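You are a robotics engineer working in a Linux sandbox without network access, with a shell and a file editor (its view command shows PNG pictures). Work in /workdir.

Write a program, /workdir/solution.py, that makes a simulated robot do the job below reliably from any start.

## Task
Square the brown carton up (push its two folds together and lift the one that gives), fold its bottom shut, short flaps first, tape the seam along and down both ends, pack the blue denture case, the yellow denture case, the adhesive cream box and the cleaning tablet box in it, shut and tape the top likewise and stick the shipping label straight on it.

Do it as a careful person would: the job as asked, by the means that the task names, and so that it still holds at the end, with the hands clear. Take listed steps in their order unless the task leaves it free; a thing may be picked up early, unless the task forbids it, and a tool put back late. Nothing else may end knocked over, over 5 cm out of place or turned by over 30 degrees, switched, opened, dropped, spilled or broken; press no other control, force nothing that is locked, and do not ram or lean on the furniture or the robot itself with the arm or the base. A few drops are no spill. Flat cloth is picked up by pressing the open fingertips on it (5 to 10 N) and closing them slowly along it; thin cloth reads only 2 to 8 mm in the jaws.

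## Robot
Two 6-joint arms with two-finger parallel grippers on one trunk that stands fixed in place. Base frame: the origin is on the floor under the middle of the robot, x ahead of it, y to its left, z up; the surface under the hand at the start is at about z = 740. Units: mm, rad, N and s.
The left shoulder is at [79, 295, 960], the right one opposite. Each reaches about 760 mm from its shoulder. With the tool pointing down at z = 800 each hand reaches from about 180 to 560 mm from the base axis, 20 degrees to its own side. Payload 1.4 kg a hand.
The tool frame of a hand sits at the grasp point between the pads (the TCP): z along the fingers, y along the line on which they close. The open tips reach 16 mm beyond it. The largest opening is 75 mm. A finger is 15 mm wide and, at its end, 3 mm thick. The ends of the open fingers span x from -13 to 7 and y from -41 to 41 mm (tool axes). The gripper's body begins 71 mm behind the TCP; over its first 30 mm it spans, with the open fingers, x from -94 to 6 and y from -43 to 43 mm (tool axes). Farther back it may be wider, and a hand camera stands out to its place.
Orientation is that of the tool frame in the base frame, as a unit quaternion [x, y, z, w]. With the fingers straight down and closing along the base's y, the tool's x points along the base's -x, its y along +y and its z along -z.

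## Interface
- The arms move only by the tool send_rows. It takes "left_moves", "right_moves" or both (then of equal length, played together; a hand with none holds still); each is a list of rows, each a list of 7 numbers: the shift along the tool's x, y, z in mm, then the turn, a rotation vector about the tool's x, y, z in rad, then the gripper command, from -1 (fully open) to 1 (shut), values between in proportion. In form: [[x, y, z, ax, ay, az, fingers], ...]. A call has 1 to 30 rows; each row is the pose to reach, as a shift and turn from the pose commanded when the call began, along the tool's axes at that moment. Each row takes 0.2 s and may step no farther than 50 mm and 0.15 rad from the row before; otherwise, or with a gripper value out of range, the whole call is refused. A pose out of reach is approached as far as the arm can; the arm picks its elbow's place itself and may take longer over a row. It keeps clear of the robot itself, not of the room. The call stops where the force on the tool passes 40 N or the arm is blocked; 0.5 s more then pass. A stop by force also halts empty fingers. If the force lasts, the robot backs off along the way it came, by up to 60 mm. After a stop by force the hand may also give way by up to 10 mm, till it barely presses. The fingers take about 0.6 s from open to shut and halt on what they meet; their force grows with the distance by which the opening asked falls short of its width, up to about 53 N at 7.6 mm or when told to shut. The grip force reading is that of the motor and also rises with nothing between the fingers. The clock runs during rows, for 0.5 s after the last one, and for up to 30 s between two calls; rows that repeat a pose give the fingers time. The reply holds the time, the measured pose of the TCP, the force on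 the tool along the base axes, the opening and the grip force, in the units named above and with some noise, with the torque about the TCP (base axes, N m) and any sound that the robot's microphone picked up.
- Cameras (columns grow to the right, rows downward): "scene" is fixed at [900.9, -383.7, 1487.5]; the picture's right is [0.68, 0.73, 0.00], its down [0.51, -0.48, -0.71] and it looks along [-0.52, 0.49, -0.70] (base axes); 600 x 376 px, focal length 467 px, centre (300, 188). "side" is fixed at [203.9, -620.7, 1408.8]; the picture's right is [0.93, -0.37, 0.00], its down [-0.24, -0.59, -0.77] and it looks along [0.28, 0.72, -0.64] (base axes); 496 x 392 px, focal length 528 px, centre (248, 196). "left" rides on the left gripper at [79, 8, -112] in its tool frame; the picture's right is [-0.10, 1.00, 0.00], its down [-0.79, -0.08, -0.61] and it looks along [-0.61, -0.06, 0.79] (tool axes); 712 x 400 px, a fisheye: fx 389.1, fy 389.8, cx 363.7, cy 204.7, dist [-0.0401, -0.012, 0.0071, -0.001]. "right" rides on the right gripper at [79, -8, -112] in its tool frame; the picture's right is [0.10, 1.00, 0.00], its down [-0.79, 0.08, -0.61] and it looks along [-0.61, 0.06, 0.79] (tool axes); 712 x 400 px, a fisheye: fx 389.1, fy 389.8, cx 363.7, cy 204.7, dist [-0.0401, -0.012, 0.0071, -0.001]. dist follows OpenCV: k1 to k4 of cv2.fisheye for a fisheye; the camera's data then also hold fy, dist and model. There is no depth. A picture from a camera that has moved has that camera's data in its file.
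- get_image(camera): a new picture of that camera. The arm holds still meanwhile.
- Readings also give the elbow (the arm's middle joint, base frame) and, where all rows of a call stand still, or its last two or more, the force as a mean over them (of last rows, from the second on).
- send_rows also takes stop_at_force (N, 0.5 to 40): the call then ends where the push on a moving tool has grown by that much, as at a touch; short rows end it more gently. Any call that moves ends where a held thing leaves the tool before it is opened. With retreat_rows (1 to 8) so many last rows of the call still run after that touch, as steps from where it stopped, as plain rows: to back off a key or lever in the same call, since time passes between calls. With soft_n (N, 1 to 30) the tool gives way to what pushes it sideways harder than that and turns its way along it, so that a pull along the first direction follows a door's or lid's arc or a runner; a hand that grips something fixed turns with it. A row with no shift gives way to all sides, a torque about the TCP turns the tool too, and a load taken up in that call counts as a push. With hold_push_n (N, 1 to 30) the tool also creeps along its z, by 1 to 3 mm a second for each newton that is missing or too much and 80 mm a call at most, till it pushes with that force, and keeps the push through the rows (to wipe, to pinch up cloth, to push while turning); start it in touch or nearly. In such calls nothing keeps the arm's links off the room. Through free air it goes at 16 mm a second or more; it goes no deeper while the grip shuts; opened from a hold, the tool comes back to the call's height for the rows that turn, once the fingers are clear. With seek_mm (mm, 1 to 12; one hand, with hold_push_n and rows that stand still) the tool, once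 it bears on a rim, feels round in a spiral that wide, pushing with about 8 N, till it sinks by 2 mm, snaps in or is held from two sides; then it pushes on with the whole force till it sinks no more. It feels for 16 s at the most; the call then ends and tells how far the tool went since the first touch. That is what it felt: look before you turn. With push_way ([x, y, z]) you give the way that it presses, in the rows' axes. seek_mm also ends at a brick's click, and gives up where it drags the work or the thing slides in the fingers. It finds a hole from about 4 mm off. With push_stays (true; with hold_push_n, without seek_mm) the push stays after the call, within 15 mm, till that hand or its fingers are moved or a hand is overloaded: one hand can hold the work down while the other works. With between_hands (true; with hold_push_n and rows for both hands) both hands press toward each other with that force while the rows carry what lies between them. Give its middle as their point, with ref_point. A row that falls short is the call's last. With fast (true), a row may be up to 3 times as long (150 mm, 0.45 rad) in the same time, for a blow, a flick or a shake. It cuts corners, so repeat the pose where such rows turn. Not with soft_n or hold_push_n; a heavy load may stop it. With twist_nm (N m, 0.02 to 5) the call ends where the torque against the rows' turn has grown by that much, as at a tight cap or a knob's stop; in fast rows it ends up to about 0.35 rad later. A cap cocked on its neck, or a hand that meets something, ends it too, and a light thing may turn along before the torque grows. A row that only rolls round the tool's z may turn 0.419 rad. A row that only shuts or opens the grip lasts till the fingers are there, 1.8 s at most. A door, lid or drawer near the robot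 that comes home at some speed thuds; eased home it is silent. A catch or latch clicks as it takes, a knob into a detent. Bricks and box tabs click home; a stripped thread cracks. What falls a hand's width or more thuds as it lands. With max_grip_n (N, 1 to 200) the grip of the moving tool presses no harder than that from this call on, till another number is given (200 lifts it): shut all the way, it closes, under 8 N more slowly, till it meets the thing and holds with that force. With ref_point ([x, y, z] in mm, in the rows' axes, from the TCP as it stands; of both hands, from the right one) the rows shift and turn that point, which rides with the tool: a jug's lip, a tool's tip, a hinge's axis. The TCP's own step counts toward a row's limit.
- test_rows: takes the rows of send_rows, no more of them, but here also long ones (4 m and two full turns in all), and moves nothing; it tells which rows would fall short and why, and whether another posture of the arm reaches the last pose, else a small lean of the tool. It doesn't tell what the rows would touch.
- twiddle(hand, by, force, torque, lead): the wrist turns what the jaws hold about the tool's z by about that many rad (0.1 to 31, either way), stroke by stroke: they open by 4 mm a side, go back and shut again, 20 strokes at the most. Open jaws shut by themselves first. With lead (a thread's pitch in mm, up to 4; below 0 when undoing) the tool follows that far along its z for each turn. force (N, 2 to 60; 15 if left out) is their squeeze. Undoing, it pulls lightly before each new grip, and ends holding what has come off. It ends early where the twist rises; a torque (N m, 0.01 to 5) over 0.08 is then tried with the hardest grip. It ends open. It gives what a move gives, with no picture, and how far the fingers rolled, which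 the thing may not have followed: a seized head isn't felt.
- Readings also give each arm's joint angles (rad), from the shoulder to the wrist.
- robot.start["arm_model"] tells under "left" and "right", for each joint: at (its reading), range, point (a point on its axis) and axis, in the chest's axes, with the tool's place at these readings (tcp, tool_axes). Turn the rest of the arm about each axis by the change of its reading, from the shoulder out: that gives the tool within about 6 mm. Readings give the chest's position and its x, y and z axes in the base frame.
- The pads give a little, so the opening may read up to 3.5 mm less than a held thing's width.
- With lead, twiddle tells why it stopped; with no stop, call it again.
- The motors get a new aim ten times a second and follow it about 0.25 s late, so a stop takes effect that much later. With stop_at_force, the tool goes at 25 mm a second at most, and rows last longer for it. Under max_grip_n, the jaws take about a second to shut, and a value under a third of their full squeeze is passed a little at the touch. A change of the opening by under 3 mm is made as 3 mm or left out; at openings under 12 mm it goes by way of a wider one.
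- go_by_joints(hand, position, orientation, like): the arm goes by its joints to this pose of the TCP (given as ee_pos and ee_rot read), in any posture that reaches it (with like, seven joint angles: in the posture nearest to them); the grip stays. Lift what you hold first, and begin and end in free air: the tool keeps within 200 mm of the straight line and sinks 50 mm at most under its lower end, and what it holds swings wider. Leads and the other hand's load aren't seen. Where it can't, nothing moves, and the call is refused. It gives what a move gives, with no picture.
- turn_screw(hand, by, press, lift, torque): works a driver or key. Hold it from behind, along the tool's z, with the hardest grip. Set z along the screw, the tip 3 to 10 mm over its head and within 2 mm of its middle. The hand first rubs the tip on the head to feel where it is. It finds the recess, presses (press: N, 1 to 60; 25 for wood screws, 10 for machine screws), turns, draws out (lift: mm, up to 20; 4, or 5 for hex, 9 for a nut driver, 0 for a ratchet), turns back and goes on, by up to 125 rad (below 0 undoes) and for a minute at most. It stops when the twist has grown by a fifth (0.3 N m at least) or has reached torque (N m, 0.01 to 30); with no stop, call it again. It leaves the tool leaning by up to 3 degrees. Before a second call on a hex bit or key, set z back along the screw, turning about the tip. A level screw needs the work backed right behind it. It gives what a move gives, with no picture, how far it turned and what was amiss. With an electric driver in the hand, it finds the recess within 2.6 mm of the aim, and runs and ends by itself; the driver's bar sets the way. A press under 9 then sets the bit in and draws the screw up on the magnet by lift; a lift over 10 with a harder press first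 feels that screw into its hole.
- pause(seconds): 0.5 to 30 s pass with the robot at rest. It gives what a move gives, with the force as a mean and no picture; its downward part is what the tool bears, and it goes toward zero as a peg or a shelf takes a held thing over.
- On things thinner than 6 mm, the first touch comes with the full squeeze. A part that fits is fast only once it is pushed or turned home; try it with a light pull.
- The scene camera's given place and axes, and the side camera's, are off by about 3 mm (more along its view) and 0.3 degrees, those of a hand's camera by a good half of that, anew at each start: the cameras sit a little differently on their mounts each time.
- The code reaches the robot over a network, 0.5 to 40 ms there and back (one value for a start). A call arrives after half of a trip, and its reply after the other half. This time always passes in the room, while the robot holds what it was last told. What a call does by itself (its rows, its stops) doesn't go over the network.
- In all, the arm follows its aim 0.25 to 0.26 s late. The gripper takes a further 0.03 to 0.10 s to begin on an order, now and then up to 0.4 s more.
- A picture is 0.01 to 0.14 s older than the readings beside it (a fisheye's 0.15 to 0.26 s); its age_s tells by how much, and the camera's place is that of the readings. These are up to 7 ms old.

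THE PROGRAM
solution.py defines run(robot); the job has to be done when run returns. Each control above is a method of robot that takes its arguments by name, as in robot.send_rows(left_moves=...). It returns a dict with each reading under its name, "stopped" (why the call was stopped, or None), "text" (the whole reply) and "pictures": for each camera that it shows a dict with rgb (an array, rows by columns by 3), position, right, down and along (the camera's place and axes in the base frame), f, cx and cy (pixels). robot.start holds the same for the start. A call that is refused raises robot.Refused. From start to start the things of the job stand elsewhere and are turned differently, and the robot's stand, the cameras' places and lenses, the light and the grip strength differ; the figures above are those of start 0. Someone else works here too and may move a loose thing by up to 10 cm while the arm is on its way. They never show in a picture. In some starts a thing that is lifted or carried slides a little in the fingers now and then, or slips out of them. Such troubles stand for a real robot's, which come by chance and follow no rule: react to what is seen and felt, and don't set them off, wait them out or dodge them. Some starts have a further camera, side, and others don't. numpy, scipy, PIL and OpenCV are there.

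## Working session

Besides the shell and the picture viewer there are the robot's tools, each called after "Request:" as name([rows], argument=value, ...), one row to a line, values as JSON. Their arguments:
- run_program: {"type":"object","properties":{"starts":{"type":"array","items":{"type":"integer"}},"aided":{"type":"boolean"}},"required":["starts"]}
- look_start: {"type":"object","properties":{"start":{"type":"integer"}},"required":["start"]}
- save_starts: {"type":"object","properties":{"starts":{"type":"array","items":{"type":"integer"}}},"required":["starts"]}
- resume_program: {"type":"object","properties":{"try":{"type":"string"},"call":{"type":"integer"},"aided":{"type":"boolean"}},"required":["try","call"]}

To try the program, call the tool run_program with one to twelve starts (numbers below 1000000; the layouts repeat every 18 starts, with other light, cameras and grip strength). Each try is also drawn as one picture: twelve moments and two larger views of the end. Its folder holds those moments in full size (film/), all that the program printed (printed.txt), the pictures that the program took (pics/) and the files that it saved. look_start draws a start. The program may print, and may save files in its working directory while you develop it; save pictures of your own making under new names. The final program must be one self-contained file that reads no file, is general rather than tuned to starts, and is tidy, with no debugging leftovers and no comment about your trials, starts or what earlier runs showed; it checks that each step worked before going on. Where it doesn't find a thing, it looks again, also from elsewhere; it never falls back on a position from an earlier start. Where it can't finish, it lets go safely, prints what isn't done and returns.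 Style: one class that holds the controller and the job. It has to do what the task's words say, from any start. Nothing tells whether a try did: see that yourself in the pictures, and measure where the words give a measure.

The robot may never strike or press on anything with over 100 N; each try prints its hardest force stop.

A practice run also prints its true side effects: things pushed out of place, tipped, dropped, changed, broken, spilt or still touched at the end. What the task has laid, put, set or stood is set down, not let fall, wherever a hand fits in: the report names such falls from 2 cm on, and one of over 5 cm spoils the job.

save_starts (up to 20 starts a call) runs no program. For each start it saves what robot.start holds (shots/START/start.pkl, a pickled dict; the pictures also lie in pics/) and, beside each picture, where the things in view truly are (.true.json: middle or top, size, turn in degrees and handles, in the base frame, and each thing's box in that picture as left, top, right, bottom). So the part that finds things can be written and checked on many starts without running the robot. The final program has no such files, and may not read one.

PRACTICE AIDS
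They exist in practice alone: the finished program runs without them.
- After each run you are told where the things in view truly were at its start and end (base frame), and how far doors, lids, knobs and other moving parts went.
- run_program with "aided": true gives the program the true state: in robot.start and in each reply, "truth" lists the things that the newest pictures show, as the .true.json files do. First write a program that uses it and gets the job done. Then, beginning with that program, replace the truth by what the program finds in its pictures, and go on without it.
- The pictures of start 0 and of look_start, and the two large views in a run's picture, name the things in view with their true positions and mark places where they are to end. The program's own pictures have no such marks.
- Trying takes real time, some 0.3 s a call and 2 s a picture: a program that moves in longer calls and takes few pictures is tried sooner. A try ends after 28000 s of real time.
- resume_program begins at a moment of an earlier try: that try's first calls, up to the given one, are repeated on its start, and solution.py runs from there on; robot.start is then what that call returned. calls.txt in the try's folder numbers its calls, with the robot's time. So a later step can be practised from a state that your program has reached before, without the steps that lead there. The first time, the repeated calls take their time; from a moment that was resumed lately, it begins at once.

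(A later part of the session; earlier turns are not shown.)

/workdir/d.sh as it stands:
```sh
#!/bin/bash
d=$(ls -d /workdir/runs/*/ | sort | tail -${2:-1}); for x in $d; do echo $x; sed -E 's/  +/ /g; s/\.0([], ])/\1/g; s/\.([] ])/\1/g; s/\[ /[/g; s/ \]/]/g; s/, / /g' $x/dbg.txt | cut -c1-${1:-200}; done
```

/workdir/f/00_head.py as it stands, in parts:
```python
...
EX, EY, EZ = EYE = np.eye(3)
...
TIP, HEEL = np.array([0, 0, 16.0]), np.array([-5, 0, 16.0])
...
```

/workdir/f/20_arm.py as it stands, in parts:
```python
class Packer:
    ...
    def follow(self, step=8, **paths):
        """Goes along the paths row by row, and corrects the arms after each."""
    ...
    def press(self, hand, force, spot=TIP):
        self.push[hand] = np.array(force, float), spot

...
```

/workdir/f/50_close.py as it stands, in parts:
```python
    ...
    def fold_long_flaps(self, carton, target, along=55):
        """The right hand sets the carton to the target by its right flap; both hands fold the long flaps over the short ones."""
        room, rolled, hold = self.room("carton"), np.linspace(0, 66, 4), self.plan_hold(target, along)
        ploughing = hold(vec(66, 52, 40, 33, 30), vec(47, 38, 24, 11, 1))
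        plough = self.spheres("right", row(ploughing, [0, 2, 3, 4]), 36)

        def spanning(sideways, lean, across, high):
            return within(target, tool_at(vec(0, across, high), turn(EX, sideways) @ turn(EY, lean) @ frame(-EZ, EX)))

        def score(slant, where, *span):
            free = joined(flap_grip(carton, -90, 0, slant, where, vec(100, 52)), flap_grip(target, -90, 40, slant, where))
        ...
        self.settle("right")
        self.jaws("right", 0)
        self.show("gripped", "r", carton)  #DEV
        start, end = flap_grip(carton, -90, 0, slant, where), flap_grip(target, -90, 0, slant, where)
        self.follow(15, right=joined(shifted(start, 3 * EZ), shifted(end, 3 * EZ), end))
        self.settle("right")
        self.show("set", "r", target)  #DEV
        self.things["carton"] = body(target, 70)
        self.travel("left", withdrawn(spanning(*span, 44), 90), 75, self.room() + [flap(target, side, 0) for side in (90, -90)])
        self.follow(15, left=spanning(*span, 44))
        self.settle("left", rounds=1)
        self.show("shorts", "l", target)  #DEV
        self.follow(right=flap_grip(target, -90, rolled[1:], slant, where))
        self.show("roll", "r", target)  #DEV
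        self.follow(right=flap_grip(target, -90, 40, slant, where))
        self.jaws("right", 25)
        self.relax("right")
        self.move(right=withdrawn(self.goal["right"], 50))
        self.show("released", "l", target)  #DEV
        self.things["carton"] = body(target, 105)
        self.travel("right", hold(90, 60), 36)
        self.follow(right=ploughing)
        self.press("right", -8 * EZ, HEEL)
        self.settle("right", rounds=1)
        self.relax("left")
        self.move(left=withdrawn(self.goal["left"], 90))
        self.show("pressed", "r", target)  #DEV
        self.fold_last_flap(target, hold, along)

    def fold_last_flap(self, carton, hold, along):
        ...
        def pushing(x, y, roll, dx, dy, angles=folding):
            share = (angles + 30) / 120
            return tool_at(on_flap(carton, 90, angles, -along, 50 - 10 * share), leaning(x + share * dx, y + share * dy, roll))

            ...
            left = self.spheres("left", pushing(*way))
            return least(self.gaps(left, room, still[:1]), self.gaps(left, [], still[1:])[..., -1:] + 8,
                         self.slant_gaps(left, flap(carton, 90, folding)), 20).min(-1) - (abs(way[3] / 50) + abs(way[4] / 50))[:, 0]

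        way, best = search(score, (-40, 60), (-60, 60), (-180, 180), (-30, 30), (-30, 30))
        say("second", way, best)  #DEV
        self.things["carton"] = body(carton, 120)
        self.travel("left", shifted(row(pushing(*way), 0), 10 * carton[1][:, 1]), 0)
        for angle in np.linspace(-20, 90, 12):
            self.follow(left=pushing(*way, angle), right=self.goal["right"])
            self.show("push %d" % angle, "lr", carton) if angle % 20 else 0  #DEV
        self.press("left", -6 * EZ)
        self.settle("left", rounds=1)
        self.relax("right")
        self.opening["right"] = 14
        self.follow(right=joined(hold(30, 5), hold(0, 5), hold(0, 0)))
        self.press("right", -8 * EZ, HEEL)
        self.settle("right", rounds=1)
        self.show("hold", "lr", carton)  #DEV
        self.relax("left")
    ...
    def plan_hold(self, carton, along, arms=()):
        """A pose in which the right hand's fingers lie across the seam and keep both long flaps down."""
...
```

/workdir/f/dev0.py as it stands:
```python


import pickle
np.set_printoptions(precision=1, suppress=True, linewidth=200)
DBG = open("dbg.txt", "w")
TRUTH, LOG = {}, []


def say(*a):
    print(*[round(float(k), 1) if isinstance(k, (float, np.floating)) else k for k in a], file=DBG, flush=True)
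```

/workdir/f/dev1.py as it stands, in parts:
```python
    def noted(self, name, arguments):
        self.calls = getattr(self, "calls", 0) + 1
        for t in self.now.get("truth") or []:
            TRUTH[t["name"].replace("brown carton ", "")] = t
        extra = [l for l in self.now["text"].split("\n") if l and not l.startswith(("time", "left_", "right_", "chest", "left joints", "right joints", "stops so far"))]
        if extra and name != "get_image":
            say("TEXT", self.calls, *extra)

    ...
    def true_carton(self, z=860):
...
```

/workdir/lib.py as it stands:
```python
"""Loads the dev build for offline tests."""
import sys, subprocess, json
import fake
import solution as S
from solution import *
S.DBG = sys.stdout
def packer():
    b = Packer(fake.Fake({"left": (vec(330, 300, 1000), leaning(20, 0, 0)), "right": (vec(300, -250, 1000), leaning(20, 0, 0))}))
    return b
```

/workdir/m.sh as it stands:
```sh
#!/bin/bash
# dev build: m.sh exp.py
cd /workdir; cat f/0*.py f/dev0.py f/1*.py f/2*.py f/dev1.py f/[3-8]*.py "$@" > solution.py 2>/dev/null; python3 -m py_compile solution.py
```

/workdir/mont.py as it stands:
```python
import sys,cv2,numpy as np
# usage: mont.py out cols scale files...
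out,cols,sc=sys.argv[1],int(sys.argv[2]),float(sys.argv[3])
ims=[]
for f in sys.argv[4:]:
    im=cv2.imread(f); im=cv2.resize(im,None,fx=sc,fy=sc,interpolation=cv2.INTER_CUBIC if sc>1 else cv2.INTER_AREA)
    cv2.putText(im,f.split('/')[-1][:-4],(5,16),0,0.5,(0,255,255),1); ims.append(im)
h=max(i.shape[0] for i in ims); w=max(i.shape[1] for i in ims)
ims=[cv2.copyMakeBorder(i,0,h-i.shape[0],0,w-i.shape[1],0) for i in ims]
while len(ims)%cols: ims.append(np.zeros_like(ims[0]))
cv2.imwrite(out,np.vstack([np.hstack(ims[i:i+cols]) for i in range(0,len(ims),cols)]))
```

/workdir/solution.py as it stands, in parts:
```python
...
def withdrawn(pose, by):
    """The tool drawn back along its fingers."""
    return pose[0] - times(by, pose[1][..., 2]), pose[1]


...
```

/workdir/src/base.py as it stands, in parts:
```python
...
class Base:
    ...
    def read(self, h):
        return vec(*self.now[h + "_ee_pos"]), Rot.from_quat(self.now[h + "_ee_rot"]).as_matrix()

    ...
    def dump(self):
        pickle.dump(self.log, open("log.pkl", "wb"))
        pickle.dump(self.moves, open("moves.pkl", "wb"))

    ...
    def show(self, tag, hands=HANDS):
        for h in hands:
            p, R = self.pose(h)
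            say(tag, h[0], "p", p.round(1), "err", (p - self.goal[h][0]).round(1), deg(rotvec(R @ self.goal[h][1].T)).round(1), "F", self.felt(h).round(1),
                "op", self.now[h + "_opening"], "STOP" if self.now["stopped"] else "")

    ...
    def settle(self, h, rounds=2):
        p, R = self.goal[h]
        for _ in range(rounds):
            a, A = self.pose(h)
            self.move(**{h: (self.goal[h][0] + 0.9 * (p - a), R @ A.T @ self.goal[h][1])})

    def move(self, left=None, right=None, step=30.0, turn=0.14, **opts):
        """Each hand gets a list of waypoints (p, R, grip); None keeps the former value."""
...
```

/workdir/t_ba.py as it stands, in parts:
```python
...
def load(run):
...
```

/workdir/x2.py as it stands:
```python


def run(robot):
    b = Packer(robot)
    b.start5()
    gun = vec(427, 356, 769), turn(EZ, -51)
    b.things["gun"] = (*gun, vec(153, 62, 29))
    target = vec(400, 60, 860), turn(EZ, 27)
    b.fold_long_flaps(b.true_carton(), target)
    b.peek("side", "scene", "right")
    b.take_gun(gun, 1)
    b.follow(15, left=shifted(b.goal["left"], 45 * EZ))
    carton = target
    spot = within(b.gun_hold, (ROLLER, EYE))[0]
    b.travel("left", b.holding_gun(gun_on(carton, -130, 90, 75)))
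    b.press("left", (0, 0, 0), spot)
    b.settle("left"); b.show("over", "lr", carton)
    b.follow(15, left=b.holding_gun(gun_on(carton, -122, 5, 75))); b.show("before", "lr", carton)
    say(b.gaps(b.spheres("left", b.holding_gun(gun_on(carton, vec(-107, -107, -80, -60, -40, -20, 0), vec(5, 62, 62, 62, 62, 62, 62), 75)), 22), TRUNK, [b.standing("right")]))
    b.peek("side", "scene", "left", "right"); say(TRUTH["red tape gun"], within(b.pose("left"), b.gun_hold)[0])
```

```bash
cd /workdir && for r in 032 036 038; do echo $r; sed -E 's/  +/ /g; s/\.0([], ])/\1/g; s/\.([] ])/\1/g; s/\[ /[/g; s/ \]/]/g; s/, / /g' runs/${r}_start5/dbg.txt | cut -c1-210 | head -42; done
```

```text
032
[359 91 860] [-0.03 1 -0]
transit left -1 [26 31 36 41 47 52 57 63 69 74 80 86 92 98 104 109 110 111 111 112 113]
grip [75 -75 -0 -15 30 1 4] 10.863161025469905
transit right -4 [-5 5 9 12 13 16 19 21 23 25 28 31 33 34 35 34 33 31 29 26 22]
gripped bbf=0 btf=0 bw=92 Fbf=0 lbf=81 lw=87 rbf=74 rtf=0 rw=87 ([287 88 859] -88 90) ('in' [359 91 901] -88.0)
set bbf=0 btf=0 bw=87 Fbf=0 lbf=81 lw=92 rbf=74 rtf=0 rw=92 ([358 137 863] -152 90) ('in' [390 72 904] -152.0)
transit left -5 [94 102 112 122 119 108 95 83 71 60 52 46 41 40 40 38 37 37 37 35 32]
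shorts down bbf=0 bw=87 Fbf=0 Ftf=1 lbf=96 ltf=0 lw=92 rbf=88 rw=92 ([359 137 862] -152 90) ('in' [390 72 904] -152.0)
hold l p [385.9 102.7 924.4] err [2.6 -0 9.9] [-0.5 -1.4 0.3] F [0.3 -0.7 -4.3] op 74.7 
roll bbf=16 bw=88 Fbf=0 Ftf=1 lbf=98 ltf=0 lw=92 rbf=88 rw=92 ([358 136 863] -153 90) ('in' [389 71 905] -153.0)
roll bbf=36 bw=88 Fbf=0 Ftf=0 lbf=97 ltf=0 lw=91 rbf=88 rw=91 ([359 135 863] -153 90) ('in' [390 71 905] -153.0)
roll bbf=56 bw=88 Fbf=-3 Ftf=0 lbf=98 lw=91 rbf=89 rtf=0 rw=91 ([359 135 862] -152 90) ('in' [391 71 904] -152.0)
released bbf=30 bw=88 Fbf=-1 Ftf=0 lbf=92 ltf=0 lw=91 rbf=87 rw=91 ([359 136 859] -152 90) ('in' [393 72 901] -152.0)
out bbf=30 bw=89 Fbf=-1 Ftf=0 lbf=85 lw=90 rbf=82 rtf=0 rw=90 ([359 136 859] -152 90) ('in' [392 73 901] -152.0)
[392 73 860] [0.88 0.47 -0]
longs [24 -60 25 -1 7 -17 54 48 1 0 0] 24.806490802429806
transit right -10 [-5 -1 4 8 13 15 13 14 18 14 15 18 23 30 36 43 40 32 22 11 4]
transit left -5 [1 4 7 9 11 11 11 13 16 20 26 31 37 38 36 33 30 26 23 18 15]
0 bbf=30 btf=0 bw=89 Fbf=-1 Ftf=0 lbf=85 lw=90 rbf=82 rw=90 ([359 136 859] -152 90) ('in' [392 73 901] -152.0)
1 bbf=30 btf=0 bw=89 Fbf=0 Ftf=0 lbf=85 lw=90 rbf=82 rw=90 ([359 136 859] -152 90) ('in' [392 73 901] -152.0)
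2 bbf=30 btf=0 bw=89 Fbf=4 Ftf=0 lbf=85 lw=90 rbf=82 rw=90 ([360 136 859] -153 90) ('in' [393 73 901] -153.0)
3 bbf=52 btf=3 bw=88 Fbf=10 Ftf=0 lbf=88 lw=91 rbf=85 rw=91 ([361 131 861] -153 91) ('in' [394 67 902] -153.0)
4 bbf=71 btf=8 bw=87 Fbf=10 Ftf=0 lbf=89 lw=92 rbf=87 rw=92 ([364 122 864] -153 92) ('in' [398 56 903] -153.0)
5 bbf=78 btf=2 bw=87 Fbf=1 Ftf=0 lbf=89 lw=92 rbf=88 rw=92 ([374 101 859] -153 90) ('in' [406 37 901] -153.0)
6 bbf=84 btf=3 bw=87 Fbf=1 Ftf=0 lbf=89 lw=92 rbf=89 rw=92 ([376 97 859] -153 90) ('in' [408 33 901] -153.0)
7 bbf=85 btf=3 bw=88 Fbf=1 Ftf=-1 lbf=89 lw=92 rbf=89 rw=92 ([381 93 859] -154 90) ('in' [412 28 901] -154.0)
held l p [366.9 117.6 894.8] err [3.9 0.4 5.3] [-0.8 -0.7 0.1] F [0.6 -1.9 -2.2] op 0 
held r p [411.2 35.2 910.2] err [4 8.8 24.8] [4.4 -1 0.1] F [-0.5 -0.1 -5.2] op 0 
 bbf=90 btf=3 bw=88 Fbf=1 Ftf=-1 lbf=90 lw=91 rbf=90 rw=91 ([380 93 859] -154 90) ('in' [412 28 901] -154.0)
held bbf=90 btf=3 bw=88 Fbf=1 Ftf=-1 lbf=90 lw=91 rbf=90 rw=91 ([380 93 859] -154 90) ('in' [412 28 901] -154.0)
free bbf=52 btf=1 bw=88 Fbf=1 Ftf=0 lbf=87 lw=91 rbf=86 rw=91 ([379 93 859] -154 90) ('in' [411 28 901] -154.0)
036
[359 91 860] [-0.03 1 -0]
pair [-10 -34 -84 7 14 1 31 43 9 -12 -28 0 9] 7.66074970995876
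held l p [350.6 150.8 887.1] err [5.8 -12.9 8.9] [-3.2 -1.7 -0.6] F [0.4 1.9 -4] op 0 
held r p [348 33 887.8] err [5 18.4 14.7] [4.7 -1.9 0.4] F [0.3 -1.9 -2.8] op 0 
 bbf=-5 bw=92 Fbf=0 lbf=134 ltf=0 lw=87 rbf=126 rtf=0 rw=87 ([288 89 859] -88 90) ('in' [359 92 901] -88.0)
free bbf=-5 bw=92 Fbf=0 lbf=81 ltf=0 lw=87 rbf=75 rtf=0 rw=87 ([287 89 859] -88 90) ('in' [359 92 901] -88.0)
held l p [348.4 156.5 883.2] err [7.2 -15.6 8.2] [-4 -1.9 -0.6] F [0.2 2.8 -3.6] op 0 
held r p [348 26.8 883.8] err [8.9 25.1 18.1] [6.2 -2.7 0.2] F [0.1 -2.8 -3.4] op 0 
 bbf=-5 bw=92 Fbf=0 lbf=141 ltf=0 lw=87 rbf=134 rtf=0 rw=87 ([288 90 859] -88 90) ('in' [359 93 901] -88.0)
free bbf=-5 bw=92 Fbf=0 lbf=82 ltf=0 lw=87 rbf=77 rtf=0 rw=87 ([287 90 859] -88 90) ('in' [359 93 901] -88.0)
held l p [343.1 167.2 878.8] err [7.7 -17.5 7.9] [-4 -1.9 -0.8] F [0.2 3 -3.9] op 0 
held r p [344.9 13.5 875.9] err [12.1 31.3 19.9] [7.6 -3.4 0.3] F [0.1 -3.5 -4.2] op 0 
 bbf=-5 bw=92 Fbf=0 lbf=155 ltf=0 lw=87 rbf=151 rtf=0 rw=87 ([287 90 859] -88 90) ('in' [359 93 901] -88.0)
free bbf=-5 bw=92 Fbf=0 lbf=87 ltf=0 lw=87 rbf=84 rtf=0 rw=87 ([287 91 859] -88 90) ('in' [358 93 901] -88.0)
pair [33 -53 -34 15 1 -1 43 11 -0 -25 -12 0 12] -2.709471149500107
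transit left -7 [-16 -4 10 24 37 27 18 16 20 24 27 30 32 33 33 33 32 31 29 26 20]
transit right -4 [78 73 67 61 56 50 45 41 37 35 34 34 36 36 35 34 30 25 18 9 -1]
-20 bbf=-6 btf=0 bw=92 Fbf=0 Ftf=1 lbf=87 lw=87 rbf=83 rw=87 ([285 91 859] -88 90) ('in' [357 94 901] -88.0)
-6 bbf=-1 btf=0 bw=92 Fbf=3 Ftf=1 lbf=87 lw=87 rbf=83 rw=87 ([278 91 859] -88 90) ('in' [350 93 901] -88.0)
8 bbf=3 btf=0 bw=92 Fbf=5 Ftf=0 lbf=87 lw=87 rbf=83 rw=87 ([282 89 859] -88 90) ('in' [354 92 901] -88.0)
22 bbf=13 btf=0 bw=91 Fbf=7 Ftf=0 lbf=87 lw=88 rbf=83 rw=88 ([289 87 859] -87 90) ('in' [360 91 901] -87.0)
36 bbf=20 btf=0 bw=90 Fbf=10 Ftf=0 lbf=87 lw=89 rbf=83 rw=89 ([295 83 859] -85 90) ('in' [366 89 901] -85.0)
50 bbf=27 btf=1 bw=88 Fbf=13 Ftf=0 lbf=87 lw=91 rbf=83 rw=91 ([301 77 859] -84 90) ('in' [373 85 901] -84.0)
64 bbf=36 btf=2 bw=88 Fbf=15 Ftf=0 lbf=87 lw=91 rbf=84 rw=91 ([307 74 859] -82 90) ('in' [378 84 901] -82.0)
78 bbf=42 btf=4 bw=88 Fbf=16 Ftf=-1 lbf=87 lw=91 rbf=84 rw=91 ([312 72 859] -81 90) ('in' [383 84 901] -81.0)
92 bbf=31 bw=89 Fbf=3 Ftf=-1 lbf=87 lw=90 rbf=85 rtf=0 rw=90 ([339 81 859] -79 90) ('in' [409 94 901] -79.0)
held l p [330.8 85.1 921.6] err [10.2 -11.2 28.1] [-3.6 -4.8 -1.4] F [2.4 -1.3 -4.3] op 0 
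held r p [377.9 80.8 925.6] err [8.3 3.7 12.2] [1.9 -2.5 -0.1] F [-0.9 -0 -3.1] op 0 
 bbf=30 bw=90 Fbf=3 Ftf=-1 lbf=87 lw=89 rbf=84 rtf=0 rw=89 ([344 83 859] -79 90) ('in' [414 97 901] -79.0)
held bbf=30 bw=90 Fbf=3 Ftf=-1 lbf=87 lw=89 rbf=84 rtf=0 rw=89 ([344 83 859] -79 90) ('in' [414 97 901] -79.0)
free bbf=29 btf=1 bw=90 Fbf=2 lbf=87 lw=89 rbf=84 rtf=0 rw=89 ([341 83 859] -81 90) ('in' [412 95 901] -81.0)
10s bbf=29 btf=1 bw=90 Fbf=2 lbf=87 lw=89 rbf=84 rtf=0 rw=89 ([341 83 859] -81 90) ('in' [412 95 901] -81.0)
10s bbf=29 btf=1 bw=90 Fbf=2 lbf=87 lw=89 rbf=84 rtf=0 rw=89 ([341 83 859] -81 90) ('in' [412 95 901] -81.0)
10s bbf=29 btf=1 bw=90 Fbf=2 lbf=87 lw=89 rbf=84 rtf=0 rw=89 ([341 83 859] -81 90) ('in' [412 95 901] -81.0)
038
gun width 21.9
25 turned bbf=-5 lbf=81 rbf=74 [359 91 901] -88 t90 |l [392.3 389 761] e [0.3 1 -0] 0.1 F [-0.7 -0.1 0]
long [70 -75 -16.9 3.5 27.8] 10.3
38 gripped lbf=81 rbf=74 [355 90 901] -88 t90 |r [-60.3 -69.1 92.8] e [-0.3 0.9 -1.7] 0.3 F [0.1 -0.5 -0.6]
53 set lbf=81 rbf=74 [387 55 902] -153 t90 |r [-60.8 -70.9 93.1] e [-0.8 -0.9 -1.4] 0.5 F [0.8 0.1 -1]
61 shorts lbf=98 lw=92 rbf=85 [388 55 902] -154 t90 |l [2.8 25.6 42.6] e [2.8 -2.2 -1.4] 0.8 F [-1.1 -0.3 -1.6]
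68 roll bbf=20 lbf=100 lw=92 rbf=86 [387 56 902] -153 t89 |r [-59.9 -52.7 91.6] e [0.1 -0.1 0.4] 0.3 F [-0.4 0.6 0.4]
75 roll bbf=42 lbf=99 lw=92 rbf=85 [386 57 902] -153 t90 |r [-59.9 -36.8 81.2] e [0.1 0.9 -0.3] 0.5 F [0.2 0.1 -0.4]
82 roll bbf=61 Fbf=-14 Ftf=-3 lbf=101 lw=92 rbf=86 [386 59 904] -153 t88 |r [-59.4 -24.9 72.3] e [0.6 2.6 5.4] 2 F [1.7 -1.8 -2.8]
second [38.1 -47.4 -5.2 -0.5 -0.3 19.8] 20.0
87 push -30 bbf=62 Fbf=-14 lbf=95 lw=92 rbf=86 [387 61 904] -153 t87 |l [-20 99.5 85.9] e [-0.2 1.9 -3.9] 0.9 F [-0.3 0.7 0.8] |r [-56.9 -22.2 71.9] e [3.1 5.3 5] 1.6 F [1.9 -3.5 -7.2]
88 push -22 bbf=62 Fbf=-14 lbf=95 lw=92 rbf=86 [390 58 904] -153 t88 |l [-19.1 94.3 90.1] e [0.7 2.8 -3.2] 0.8 F [-0.2 -2.1 -0.8] |r [-56 -25.9 71.2] e [4 1.6 4.3] 1.7 F [0 -3 -7.8]
89 push -14 bbf=62 Fbf=-15 lbf=95 lw=92 rbf=86 [391 51 904] -155 t88 |l [-19.6 87.8 90.5] e [0.2 2.8 -5.3] 1.4 F [-0.6 -1.2 1] |r [-59.1 -30.7 70.3] e [0.8 -3.2 3.4] 2.2 F [-0.5 -2.4 -9.2]
90 push -6 bbf=63 Fbf=-15 lbf=95 lw=92 rbf=86 [392 46 904] -156 t88 |l [-18.9 82.8 90.5] e [0.9 4.6 -6.9] 2 F [-1 -2 1.8] |r [-60.3 -33.9 69.8] e [-0.3 -6.4 2.9] 2.6 F [-0.6 -1.5 -9.5]
91 push 2 bbf=63 Fbf=-15 lbf=94 lw=92 rbf=86 [394 41 903] -157 t88 |l [-17.7 77.2 90.1] e [2.1 5.9 -8] 2.4 F [-1.5 -3.8 2.2] |r [-61 -37.2 70] e [-1.1 -9.7 3] 3.1 F [-0.6 -0.1 -9.7]
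92 push 10 bbf=63 Fbf=-15 lbf=94 lw=92 rbf=86 [396 37 903] -158 t88 |l [-17.3 73 89.6] e [2.5 8.7 -8.1] 2.7 F [-1.4 -9.6 0.2] |r [-61.9 -40.4 70] e [-1.9 -12.9 3.1] 3.6 F [-1 2.1 -10.2]
93 push 18 bbf=63 Fbf=-15 lbf=94 lw=92 rbf=86 [397 30 902] -159 t88 |l [-16.5 65.5 88.6] e [3.3 8.1 -7.8] 2.8 F [-1.7 -13.3 -0] |r [-64.2 -45.9 69.2] e [-4.2 -18.4 2.2] 4.7 F [-1.6 5.1 -11.1]
94 push 26 bbf=64 Fbf=-14 lbf=94 lw=92 rbf=86 [399 23 902] -162 t88 |l [-13.9 56.6 87.9] e [5.9 5.8 -6.3] 2.4 F [-2.6 -15.6 -0.5] |r [-65.8 -48.9 68.6] e [-5.8 -21.4 1.7] 5.4 F [-1.3 8.4 -11.4]
95 push 34 bbf=64 Fbf=-13 lbf=94 lw=92 rbf=86 [401 20 901] -163 t88 |l [-12.7 51.8 86.3] e [7 7.3 -4.8] 2.6 F [-3.1 -20.7 -2.3] |r [-65.7 -51.5 69.2] e [-5.7 -24 2.2] 6 F [-1.6 12.3 -12]
96 push 42 bbf=64 Fbf=-13 lbf=94 lw=92 rbf=86 [403 14 900] -164 t87 |l [-11.8 44.4 84.6] e [8 5.7 -2.5] 2.5 F [-4.2 -22.6 -2.5] |r [-66.3 -56.2 68.5] e [-6.4 -28.7 1.6] 6.9 F [-2.4 16.4 -11.3]
97 push 50 bbf=64 Fbf=-13 lbf=94 lw=92 rbf=86 [403 6 900] -166 t87 |l [-12.2 36.1 84.7] e [7.6 2.4 2.2] 1.9 F [-4.7 -21.5 -3] |r [-70.4 -63.1 69.6] e [-10.4 -35.6 2.6] 9.1 F [-0.7 17.7 -8.8]
98 push 58 bbf=64 Fbf=-13 lbf=94 lw=92 rbf=86 [404 0 900] -168 t87 |l [-12.3 30.2 84.6] e [7.5 1.1 7.5] 2 F [-4.4 -23 -5] |r [-72.4 -66.8 69.7] e [-12.5 -39.3 2.8] 10.5 F [1.3 18.8 -6.7]
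99 push 66 bbf=64 Fbf=-12 lbf=94 lw=92 rbf=86 rtf=-2 [407 -4 900] -169 t87 |l [-9.8 23.5 84.5] e [10 -2 13.5] 3.1 F [-3.9 -25.1 -8] |r [-71.4 -71 70.4] e [-11.4 -43.5 3.5] 11.2 F [1 20.7 -5.3]
100 push 74 bbf=63 Fbf=-8 lbf=94 lw=92 rbf=86 rtf=-1 [409 -7 901] -172 t86 |l [-7.2 17.1 85.2] e [12.6 -5.7 20.6] 4.6 F [-3 -27.2 -11.6] |r [-72.1 -71.6 72.5] e [-12.1 -44.1 5.5] 11.5 F [1.1 20.8 -5.5]
101 push 82 bbf=68 Fbf=34 Ftf=-6 lbf=88 lw=89 rbf=88 [404 9 903] -170 t88 |l [-14.6 10.6 74.5] e [5.1 -10.3 16.6] 3.8 F [-3.2 -18.1 -9.7] |r [-74.6 -55.7 68.2] e [-14.6 -28.2 1.2] 8.7 F [6 15.5 -5.6]
102 push 90 bbf=68 Fbf=34 Ftf=-7 lbf=88 lw=89 rbf=88 [404 8 903] -170 t89 |l [-15.1 10 74.7] e [4.7 -10 23.7] 5.2 F [-2.9 -18.9 -12.3] |r [-74.7 -56.4 68.2] e [-14.7 -28.9 1.2] 9 F [9.8 15.5 -5.9]
114 released bbf=38 Fbf=90 Ftf=16 lbf=90 lw=91 rbf=90 [402 41 903] -163 t84 |l [-23 22.6 45.8] e [-3.2 2.6 -5.2] 2.9 F [-3.6 -0.5 -15.4]
hold [79.9 14.6] 17.7
118 plough bbf=47 Fbf=90 Ftf=16 lbf=90 lw=91 rbf=90 [402 41 903] -163 t84 |r [66.5 -38.9 105.4] e [1.2 0.4 0.6] 0.5 F [-0.2 1 -0.6]
121 plough bbf=49 Fbf=90 Ftf=16 lbf=90 lw=91 rbf=90 [402 41 903] -163 t84 |r [65.6 -23.3 99.1] e [0.3 -1.1 2.4] 0.1 F [0.4 1.2 -1.3]
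124 plough bbf=57 Fbf=90 Ftf=16 lbf=90 lw=91 rbf=90 [402 40 903] -163 t84 |r [64.7 -6.2 87.8] e [-0.6 0.1 5.1] 0.9 F [0.1 0.9 -1.6]
127 plough bbf=68 Fbf=90 Ftf=16 lbf=90 lw=91 rbf=90 [402 40 903] -163 t84 |r [65.6 4.6 73.5] e [0.3 -1.1 4.7] 0.7 F [-0 1.4 -2.6]
129 plough bbf=80 Fbf=90 Ftf=16 lbf=90 lw=91 rbf=90 [402 40 903] -163 t84 |r [65.7 15.5 56.3] e [0.4 -0.3 -0.5] 0.2 F [0.2 1.3 -2.7]
131 hold bbf=84 Fbf=90 Ftf=16 lbf=90 lw=91 rbf=90 [402 39 903] -163 t85 |r [64.7 17.1 43.1] e [-0.3 3.1 -6.9] 0.3 F [-1.3 -0.8 -8.4]
132 left off bbf=77 Fbf=82 Ftf=17 lbf=89 lw=91 rbf=89 [405 29 900] -163 t89 |r [60.8 19.6 44.6] e [-4.2 5.6 -5.4] 1.1 F [-0.6 -0.8 -8.9]
{'name': 'red tape gun' 'centre': [445 348 769] 'size': [307 125 58] 'yaw': -54 'tilt': 0 'foot_top_z': [740 798] 'handles': [[376 414 769]]} [440.1 349.1 769]
gun width 21.9
148 up bbf=76 Fbf=78 Ftf=15 lbf=89 lw=91 rbf=89 [405 26 900] -163 t89 |l [397.1 389.8 807.2] e [-0.5 2.1 1.2] 0.3 F [0.5 -0.2 -4.2]
{'name': 'red tape gun' 'centre': [447 351 830] 'size': [307 125 58] 'yaw': -54 'tilt': 1 'foot_top_z': [799 861] 'handles': [[378 417 831]]} [444.6 350.2 830.2] [0 -0.2 0.7 0 0.2 -0.1]
```

```bash
cd /workdir
python3 - <<'EOF'
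s = open('f/50_close.py').read()
s = s.replace("-along, 50 - 10 * share)", "-along, np.interp(angles, (40, 90), (60, 45)))")
s = s.replace("""        for angle in np.linspace(-20, 90, 12):
            self.follow(left=pushing(*way, angle), right=self.goal["right"])
            self.show("push %d" % angle, "lr", carton) if angle % 20 else 0  #DEV
""", """        self.press("right", -14 * EZ, HEEL)
        for angle in (-15, -5, 0, 3, 6, 9, 12, 15, 19, 24, 30, 37, 44, 52, 60, 70, 80, 90):
            self.follow(left=pushing(*way, angle), right=self.goal["right"])
            self.show("push %d" % angle, "lr", carton) if angle % 6 == 0 else 0  #DEV
""")
s = s.replace("np.linspace(0, 66, 4)", "np.linspace(0, 57, 4)")
open('f/50_close.py','w').write(s)
s = open('x2.py').read()
s = s.replace("    b.fold_long_flaps(b.true_carton(), target)\n", """    hold = b.plan_hold(target, 55)
    b.press("right", -8 * EZ, HEEL); b.move(right=hold(30, 1)); b.settle("right")
    b.fold_last_flap(target, hold, 55)
""")
open('x2.py','w').write(s)
EOF
./m.sh x2.py && python3 fake.py 359 91 92 860
```

```text
hold [-10.  45.] 22.5
second [ 18.1 -57.8 -45.2   0.5  -0. ] 16.6
gun width 20.0
travel left -16 [ 2. 20. 37. 44. 41. 46. 40.]
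[70.6 74.  68.  49.9 30.7 11.3 -7.5]
{'name': 'red tape gun', 'centre': [418.0, 395.0, 769.0], 'size': [307.0, 125.0, 58.0], 'yaw': 9.0, 'tilt': 0, 'foot_top_z': [740.0, 798.0], 'handles': [[329.0, 364.0, 769.0]], 'box': [392, 171, 470, 244]} [ 283.5    0.8 1014. ]
3 s
```

Request:
resume_program(try="041_start5", call=194, aided=true)

```text
start 5: the program ran to its end; ended at 374 s after 71 calls; force stops 0; side effects: pk gun is still touched; pk carton back top is still touched; picture: runs/042_start5/film.png
truly, at the start (base frame, mm): blue denture case middle [568.0, 219.0, 758.0], turned -82.0 degrees; brown carton inside top [348.0, 178.0, 813.0], turned -86.0 degrees; yellow denture case middle [569.0, 84.0, 758.0], turned 11.0 degrees; adhesive cream box middle [366.0, -171.0, 752.0], turned 144.0 degrees; cleaning tablet box middle [573.0, -31.0, 757.0], turned -102.0 degrees; shipping label middle [530.0, -160.0, 815.0], turned -86.0 degrees; brown carton left bottom flap middle [308.0, 200.0, 748.0], turned to 0.0 degrees (shut 90.0, open 0.0); brown carton left wall middle [388.0, 206.0, 748.0], turned to 2.0 degrees (shut 90.0, open 0.0); brown carton front bottom flap middle [306.0, 175.0, 742.0], turned to 0.0 degrees (shut 90.0, open 0.0); brown carton left top flap middle [468.0, 211.0, 748.0], turned to 0.0 degrees (shut 90.0, open 0.0); brown carton front top flap middle [474.0, 187.0, 742.0], turned to 0.0 degrees (shut 90.0, open 0.0); brown carton back bottom flap middle [316.0, 35.0, 751.0], turned to 0.0 degrees (shut 90.0, open 0.0); brown carton back wall middle [400.0, 41.0, 751.0], turned to 178.0 degrees (shut 90.0, open 0.0); red tape gun middle [418.0, 395.0, 769.0], turned 9.0 degrees; brown carton right bottom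 flap middle [322.0, 10.0, 744.0], turned to -0.0 degrees (shut 90.0, open 0.0); brown carton right wall middle [402.0, 16.0, 744.0], turned to 2.0 degrees (shut 90.0, open 0.0)
truly, at the end (base frame, mm): brown carton middle [293.0, 103.0, 742.0], turned -141.0 degrees; blue denture case middle [568.0, 218.0, 758.0], turned -82.0 degrees; yellow denture case middle [569.0, 84.0, 758.0], turned 11.0 degrees; adhesive cream box middle [366.0, -171.0, 752.0], turned 144.0 degrees; cleaning tablet box middle [573.0, -31.0, 757.0], turned -102.0 degrees; shipping label middle [530.0, -160.0, 815.0], turned -86.0 degrees; brown carton left top flap middle [419.0, 102.0, 815.0], turned to -1.5 degrees (shut 90.0, open 0.0); red tape gun middle [295.0, -22.0, 1028.0], turned -92.0 degrees; brown carton back top flap middle [345.0, 38.0, 887.0], turned to -0.9 degrees (shut 90.0, open 0.0); brown carton left wall middle [368.0, 164.0, 814.0], turned to 89.9 degrees (shut 90.0, open 0.0); brown carton front top flap middle [345.0, 38.0, 746.0], turned to 5.9 degrees (shut 90.0, open 0.0); brown carton back wall middle [292.0, 104.0, 886.0], turned to 90.1 degrees (shut 90.0, open 0.0); brown carton right top flap middle [268.0, -19.0, 814.0], turned to 1.3 degrees (shut 90.0, open 0.0); brown carton back bottom flap middle [247.0, 160.0, 859.0], turned to 47.4 degrees (shut 90.0, open 0.0); brown carton right wall middle [217.0, 43.0, 814.0], turned to 89.9 degrees (shut 90.0, open 0.0); brown carton front bottom flap middle [248.0, 160.0, 768.0], turned to 47.3 degrees (shut 90.0, open 0.0)
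truly, parts that move: brown carton left bottom flap turns from 90 (shut) to 0 (open) degrees: 0 at the start, 0 to 100.7 on the way, 86.5 at the end; brown carton left wall turns from 90 (shut) to 0 (open) degrees: 2 at the start, 2 to 92.4 on the way, 89.9 at the end; brown carton front bottom flap turns from 90 (shut) to 0 (open) degrees: 0 at the start, -14.1 to 84.9 on the way, 47.3 at the end; brown carton left top flap turns from 90 (shut) to 0 (open) degrees: 0 at the start, -3.6 to 1.3 on the way, -1.5 at the end; brown carton front top flap turns from 90 (shut) to 0 (open) degrees: 0 at the start, -1.5 to 5.9 on the way, 5.9 at the end; brown carton back bottom flap turns from 90 (shut) to 0 (open) degrees: 0 at the start, -5.8 to 90.8 on the way, 47.4 at the end; brown carton back wall turns from 90 (shut) to 0 (open) degrees: 178 at the start, 87.6 to 178 on the way, 90.1 at the end; brown carton right bottom flap turns from 90 (shut) to 0 (open) degrees: -0 at the start, -0 to 98.7 on the way, 86.5 at the end
```

```bash
cd /workdir && ./d.sh 230; ls runs/042_start5/pics | grep png
```

```text
/workdir/runs/042_start5/
hold [-10 45] 22.5
second [18.1 -57.8 -45.2 0.5 -0] 16.6
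13 push 0 bbf=90 btf=2 Fbf=7 lbf=90 lw=90 rbf=90 [395 87 906] -167 t90 |l [52.3 68 119.2] e [-2.7 -5 11.2] 2.4 F [8 -3.5 -16.7] |r [55 -14.8 49.6] e [-0 1.2 -0.4] 1.1 F [2 2.1 -15.9]
15 push 6 bbf=90 btf=2 Fbf=11 lbf=90 lw=90 rbf=90 [395 87 906] -167 t90 |l [50.4 62.7 118.2] e [-4.6 -4 10.2] 2.4 F [8.1 -3.5 -17] |r [55.3 -16 49.9] e [0.3 -0 -0.1] 0.4 F [2 1.9 -15.8]
17 push 12 bbf=90 btf=2 Fbf=16 lbf=90 lw=90 rbf=90 [395 87 906] -167 t90 |l [49.1 57.6 116.6] e [-5.9 -2.8 9.3] 2.4 F [8 -3.7 -16.9] |r [55.6 -15.8 49.9] e [0.6 0.2 -0.1] 0.6 F [1.3 1.5 -14.7]
20 push 24 bbf=90 Fbf=29 lbf=90 lw=89 rbf=90 [398 88 907] -167 t90 |l [49.3 43.4 111.1] e [-5.7 -4.9 7.1] 2.1 F [9 -1.8 -14.3] |r [56.7 -15.7 50.5] e [1.7 0.3 0.5] 0.7 F [0.3 0.9 -13.6]
21 push 30 bbf=90 Fbf=34 lbf=90 lw=88 rbf=90 [401 89 907] -166 t90 |l [50.8 37.2 108.1] e [-4.2 -5.4 6.7] 2 F [9.1 -0.8 -13.6] |r [56.9 -16.2 50.5] e [1.9 -0.2 0.5] 0.7 F [-0.4 0.7 -13.7]
26 push 60 bbf=82 btf=-8 Fbf=72 lbf=89 lw=87 rbf=89 [413 124 901] -175 t90 |l [67.3 31.4 66.3] e [12.3 6.7 -11.3] 3.9 F [6 3.8 -4.1] |r [57 -21 48] e [2 -5 -2] 0.7 F [-0.6 0.8 -12.8]
32 push 90 bbf=87 btf=-8 Fbf=79 lbf=89 lw=87 rbf=89 [413 124 901] -175 t90 |l [57 22.7 56.4] e [2 -2.3 5.4] 1.2 F [-0.4 0.7 -4] |r [57 -19.3 47.7] e [2 -3.3 -2.3] 0.9 F [-0.5 4.9 -12.9]
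40 hold bbf=90 btf=-5 Fbf=82 lbf=90 lw=87 rbf=90 [412 124 901] -175 t90 |l [52.3 23.6 52.7] e [-2.7 -1.4 1.7] 0.7 F [-0.3 1.6 -7.5] |r [54 12.8 47.2] e [-1 -1.2 -1.8] 1.4 F [-1.2 -0.9 -10.8]
41 left off bbf=90 btf=-5 Fbf=45 lbf=90 lw=87 rbf=90 [412 125 901] -175 t90 |r [53.8 13.4 47.1] e [-1.2 -0.6 -1.9] 1.4 F [-1 -0.9 -10.8]
gun width 21.9
travel left -16 [2 20 37 44 41 46 40]
61 over bbf=47 Ftf=5 lbf=86 lw=89 [267 136 814] -142 t1 |l [-131.7 -1.2 88.5] e [-1.7 -1.2 -1.5] 0.3 F [0.2 0.6 -0.6] |r [27.1 -7.3 -21.2] e [-27.9 -21.3 -70.2] 15.7 F [0.1 -0.6 0.5]
67 before bbf=47 Ftf=5 lbf=86 lw=89 [267 136 814] -141 t0 |l [-122 -0.8 4.3] e [0 -0.8 -0.7] 0.2 F [-0.2 2.6 2] |r [27.1 -7.3 -21.2] e [-27.9 -21.3 -70.2] 15.7 F [0.1 -0.6 0.5]
[70.6 74 68 49.9 30.7 11.3 -7.5]
{'name': 'red tape gun' 'centre': [295 -22 1028] 'size': [307 125 58] 'yaw': -92 'tilt': 115 'foot_top_z': [866 1190] 'handles': [[311 31 1105]]} [283.6 -0.3 1013.6]
270_side.png
271_scene.png
272_right.png
297_side.png
298_scene.png
299_left.png
300_right.png
```

```bash
cd /workdir && sed -n '106,114p;190,198p' runs/041_start5/calls.txt | tr '\n' ';'; wc -l runs/041_start5/calls.txt; sed -n '192,210p' runs/042_start5/calls.txt | tr '\n' ';'; ls runs/042_start5/film; python3 mont.py v/m.png 3 0.8 $(ls runs/042_start5/film/* | head -9)
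```

```text
106 224.3 s send_rows;107 226.0 s send_rows;108 227.5 s send_rows;109 228.2 s go_by_joints;110 229.0 s go_by_joints;111 229.0 s get_image;112 229.0 s get_image;113 233.1 s send_rows;114 233.8 s send_rows;190 302.7 s send_rows;191 303.4 s send_rows;192 304.1 s send_rows;193 304.9 s send_rows;194 306.8 s send_rows;195 310.7 s send_rows;196 311.4 s send_rows;197 312.1 s send_rows;198 312.8 s send_rows;252 runs/041_start5/calls.txt
192 304.1 s send_rows;193 304.9 s send_rows;194 306.8 s send_rows;195 307.5 s go_by_joints;196 308.3 s go_by_joints;197 309.2 s send_rows;198 309.9 s send_rows;199 310.7 s send_rows;200 313.5 s send_rows;201 314.3 s send_rows;202 315.2 s send_rows;203 316.0 s send_rows;204 316.7 s send_rows;205 317.4 s send_rows;206 318.1 s send_rows;207 318.8 s send_rows;208 319.6 s send_rows;209 320.3 s send_rows;210 321.0 s send_rows;00_226s.png
01_239s.png
02_254s.png
03_268s.png
04_283s.png
05_298s.png
06_314s.png
07_331s.png
08_341s.png
09_364s.png
10_374s.png
11_374s.png
```

View /workdir/v/m.png

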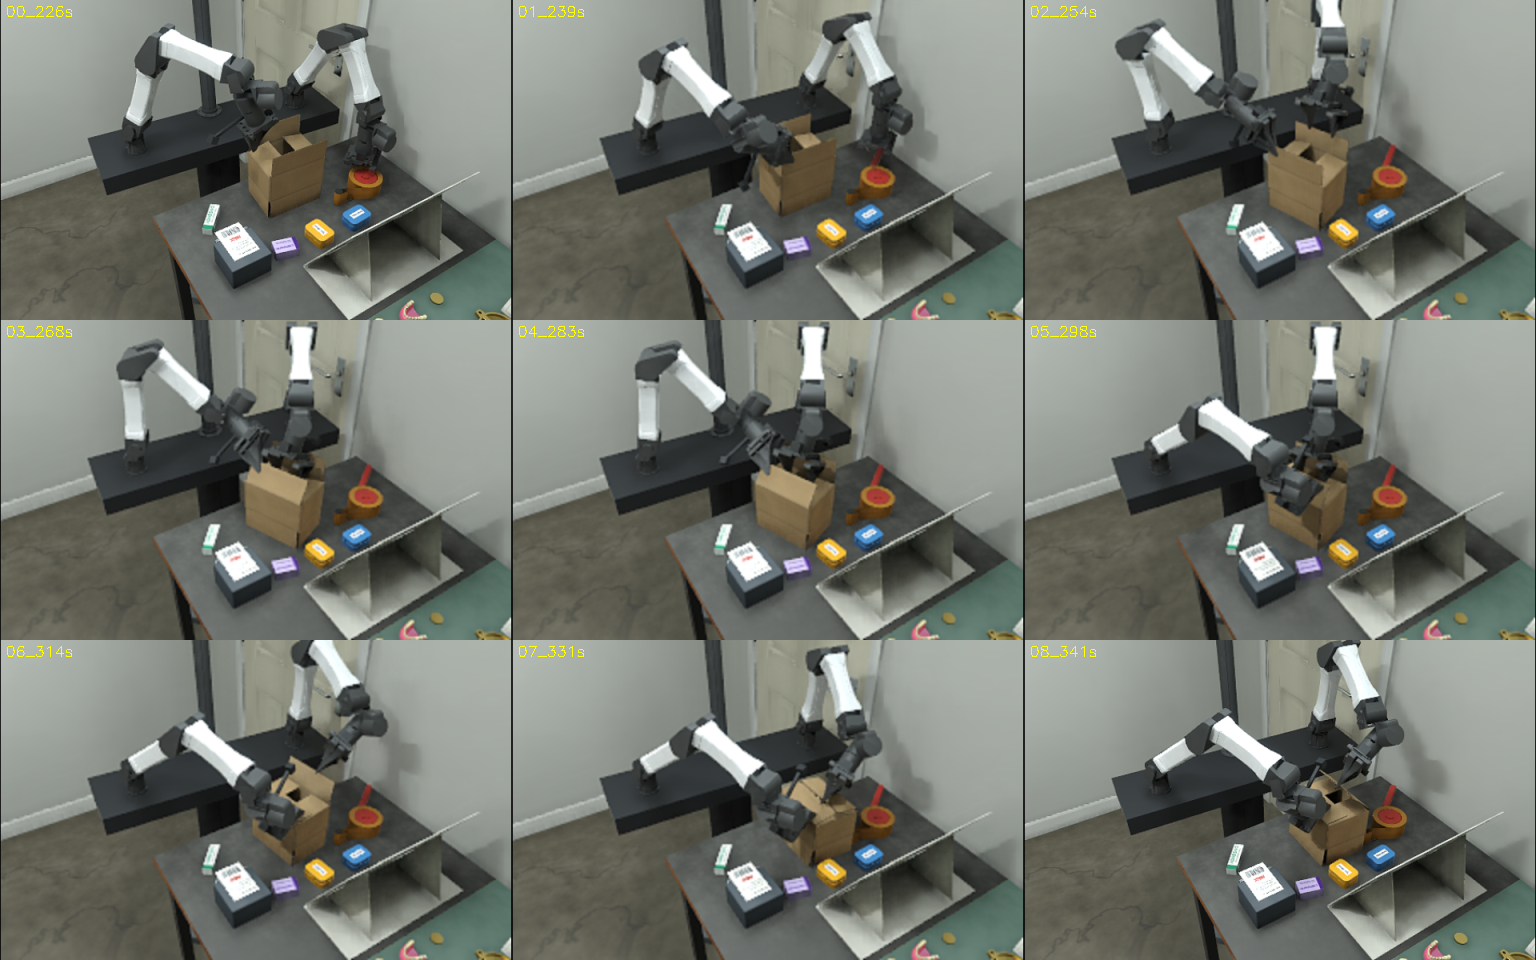

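```bash
cd /workdir && python3 - <<'EOF'
s = open('f/dev1.py').read()
s = s.replace('''        for t in self.now.get("truth") or []:
            TRUTH[t["name"].replace("brown carton ", "")] = t
        extra''', '''        pickle.dump((self.calls, pickle.dumps({k: v for k, v in vars(self).items() if k not in ("robot", "now", "views") and not callable(v)})), STATES)
        STATES.flush()
        for t in self.now.get("truth") or []:
            TRUTH[t["name"].replace("brown carton ", "")] = t
        extra''')
s += '''
    def restore(self):
        vars(self).update(pickle.loads(SAVED))
'''
open('f/dev1.py','w').write(s)
s = open('f/dev0.py').read()
s = s.replace('TRUTH, LOG = {}, []', 'TRUTH, LOG, STATES = {}, [], open("states.pkl", "wb")')
open('f/dev0.py','w').write(s)
s = open('f/50_close.py').read()
s = s.replace('self.move(left=withdrawn(self.goal["left"], 90))', 'self.move(left=withdrawn(self.goal["left"], 125))')
s = s.replace('withdrawn(spanning(*span, 44), 90)', 'withdrawn(spanning(*span, 44), 125)')
open('f/50_close.py','w').write(s)
s = open('x2.py').read()
s = s.replace('''b.settle("right")\n''', '''b.settle("right"); b.show("", "r", target)\n    b.move(left=withdrawn(b.goal["left"], 125)); b.show("", "r", target)\n''', 1)
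open('x2.py','w').write(s)
EOF
cat > m.sh <<'EOF'
#!/bin/bash
# dev build: m.sh exp.py [run call]   (with run and call, b.restore() takes up the controller's state of that moment)
cd /workdir; cat f/0*.py f/dev0.py f/1*.py f/2*.py f/dev1.py f/[3-8]*.py "$1" > solution.py 2>/dev/null
[ -n "$2" ] && python3 - "$2" "$3" >> solution.py <<'PY'
import pickle, sys, glob
f = open(glob.glob('runs/%s*/states.pkl' % sys.argv[1])[0], 'rb')
while True:
    n, state = pickle.load(f)
    if n == int(sys.argv[2]):
        print("\nSAVED =", repr(state)); break
PY
python3 -m py_compile solution.py
EOF
sed -i 's/    b.start5()/    b.calls = 193; b.start5()/' x2.py; ./m.sh x2.py
```

```text
(no output)
```

Request:
resume_program(try="041_start5", call=193, aided=true)

```text
start 5: the program ran to its end; ended at 373 s after 72 calls; force stops 0; side effects: pk gun is still touched; pk carton back bottom is still touched; picture: runs/043_start5/film.png
truly, at the start (base frame, mm): blue denture case middle [568.0, 219.0, 758.0], turned -82.0 degrees; brown carton inside top [348.0, 178.0, 813.0], turned -86.0 degrees; yellow denture case middle [569.0, 84.0, 758.0], turned 11.0 degrees; adhesive cream box middle [366.0, -171.0, 752.0], turned 144.0 degrees; cleaning tablet box middle [573.0, -31.0, 757.0], turned -102.0 degrees; shipping label middle [530.0, -160.0, 815.0], turned -86.0 degrees; brown carton left bottom flap middle [308.0, 200.0, 748.0], turned to 0.0 degrees (shut 90.0, open 0.0); brown carton left wall middle [388.0, 206.0, 748.0], turned to 2.0 degrees (shut 90.0, open 0.0); brown carton front bottom flap middle [306.0, 175.0, 742.0], turned to 0.0 degrees (shut 90.0, open 0.0); brown carton left top flap middle [468.0, 211.0, 748.0], turned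 to 0.0 degrees (shut 90.0, open 0.0); brown carton front top flap middle [474.0, 187.0, 742.0], turned to 0.0 degrees (shut 90.0, open 0.0); brown carton back bottom flap middle [316.0, 35.0, 751.0], turned to 0.0 degrees (shut 90.0, open 0.0); brown carton back wall middle [400.0, 41.0, 751.0], turned to 178.0 degrees (shut 90.0, open 0.0); red tape gun middle [418.0, 395.0, 769.0], turned 9.0 degrees; brown carton right bottom flap middle [322.0, 10.0, 744.0], turned to -0.0 degrees (shut 90.0, open 0.0); brown carton right wall middle [402.0, 16.0, 744.0], turned to 2.0 degrees (shut 90.0, open 0.0)
truly, at the end (base frame, mm): brown carton middle [357.0, 141.0, 855.0], turned -153.0 degrees; blue denture case middle [568.0, 218.0, 758.0], turned -82.0 degrees; brown carton inside top [389.0, 78.0, 899.0], turned -153.0 degrees; yellow denture case middle [569.0, 84.0, 758.0], turned 11.0 degrees; adhesive cream box middle [366.0, -171.0, 752.0], turned 144.0 degrees; cleaning tablet box middle [573.0, -31.0, 757.0], turned -102.0 degrees; shipping label middle [530.0, -160.0, 815.0], turned -86.0 degrees; brown carton left bottom flap middle [440.0, 106.0, 901.0], turned to 89.5 degrees (shut 90.0, open 0.0); brown carton back bottom flap middle [400.0, 43.0, 907.0], turned to 88.8 degrees (shut 90.0, open 0.0); brown carton left wall middle [473.0, 119.0, 857.0], turned to 87.4 degrees (shut 90.0, open 0.0); brown carton front bottom flap middle [367.0, 121.0, 930.0], turned to 41.9 degrees (shut 90.0, open 0.0); red tape gun middle [282.0, -4.0, 1015.0], turned -151.0 degrees; brown carton back wall middle [417.0, 10.0, 859.0], turned to 92.6 degrees (shut 90.0, open 0.0); brown carton right bottom flap middle [332.0, 47.0, 901.0], turned to 89.6 degrees (shut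 90.0, open 0.0); brown carton left top flap middle [474.0, 117.0, 777.0], turned to 0.0 degrees (shut 90.0, open 0.0); brown carton right wall middle [300.0, 31.0, 857.0], turned to 87.4 degrees (shut 90.0, open 0.0)
truly, parts that move: brown carton left bottom flap turns from 90 (shut) to 0 (open) degrees: 0 at the start, 0 to 100.7 on the way, 89.5 at the end; brown carton left wall turns from 90 (shut) to 0 (open) degrees: 2 at the start, 2 to 92.4 on the way, 87.4 at the end; brown carton front bottom flap turns from 90 (shut) to 0 (open) degrees: 0 at the start, -13.5 to 74.5 on the way, 41.9 at the end; brown carton left top flap turns from 90 (shut) to 0 (open) degrees: 0 at the start, 0 to 0 on the way, 0 at the end; brown carton front top flap turns from 90 (shut) to 0 (open) degrees: 0 at the start, -5.5 to 17.3 on the way, 17.3 at the end; brown carton back bottom flap turns from 90 (shut) to 0 (open) degrees: 0 at the start, -5.8 to 90.8 on the way, 88.8 at the end; brown carton back wall turns from 90 (shut) to 0 (open) degrees: 178 at the start, 87.6 to 178 on the way, 92.6 at the end; brown carton right bottom flap turns from 90 (shut) to 0 (open) degrees: -0 at the start, -0 to 98.7 on the way, 89.6 at the end
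```

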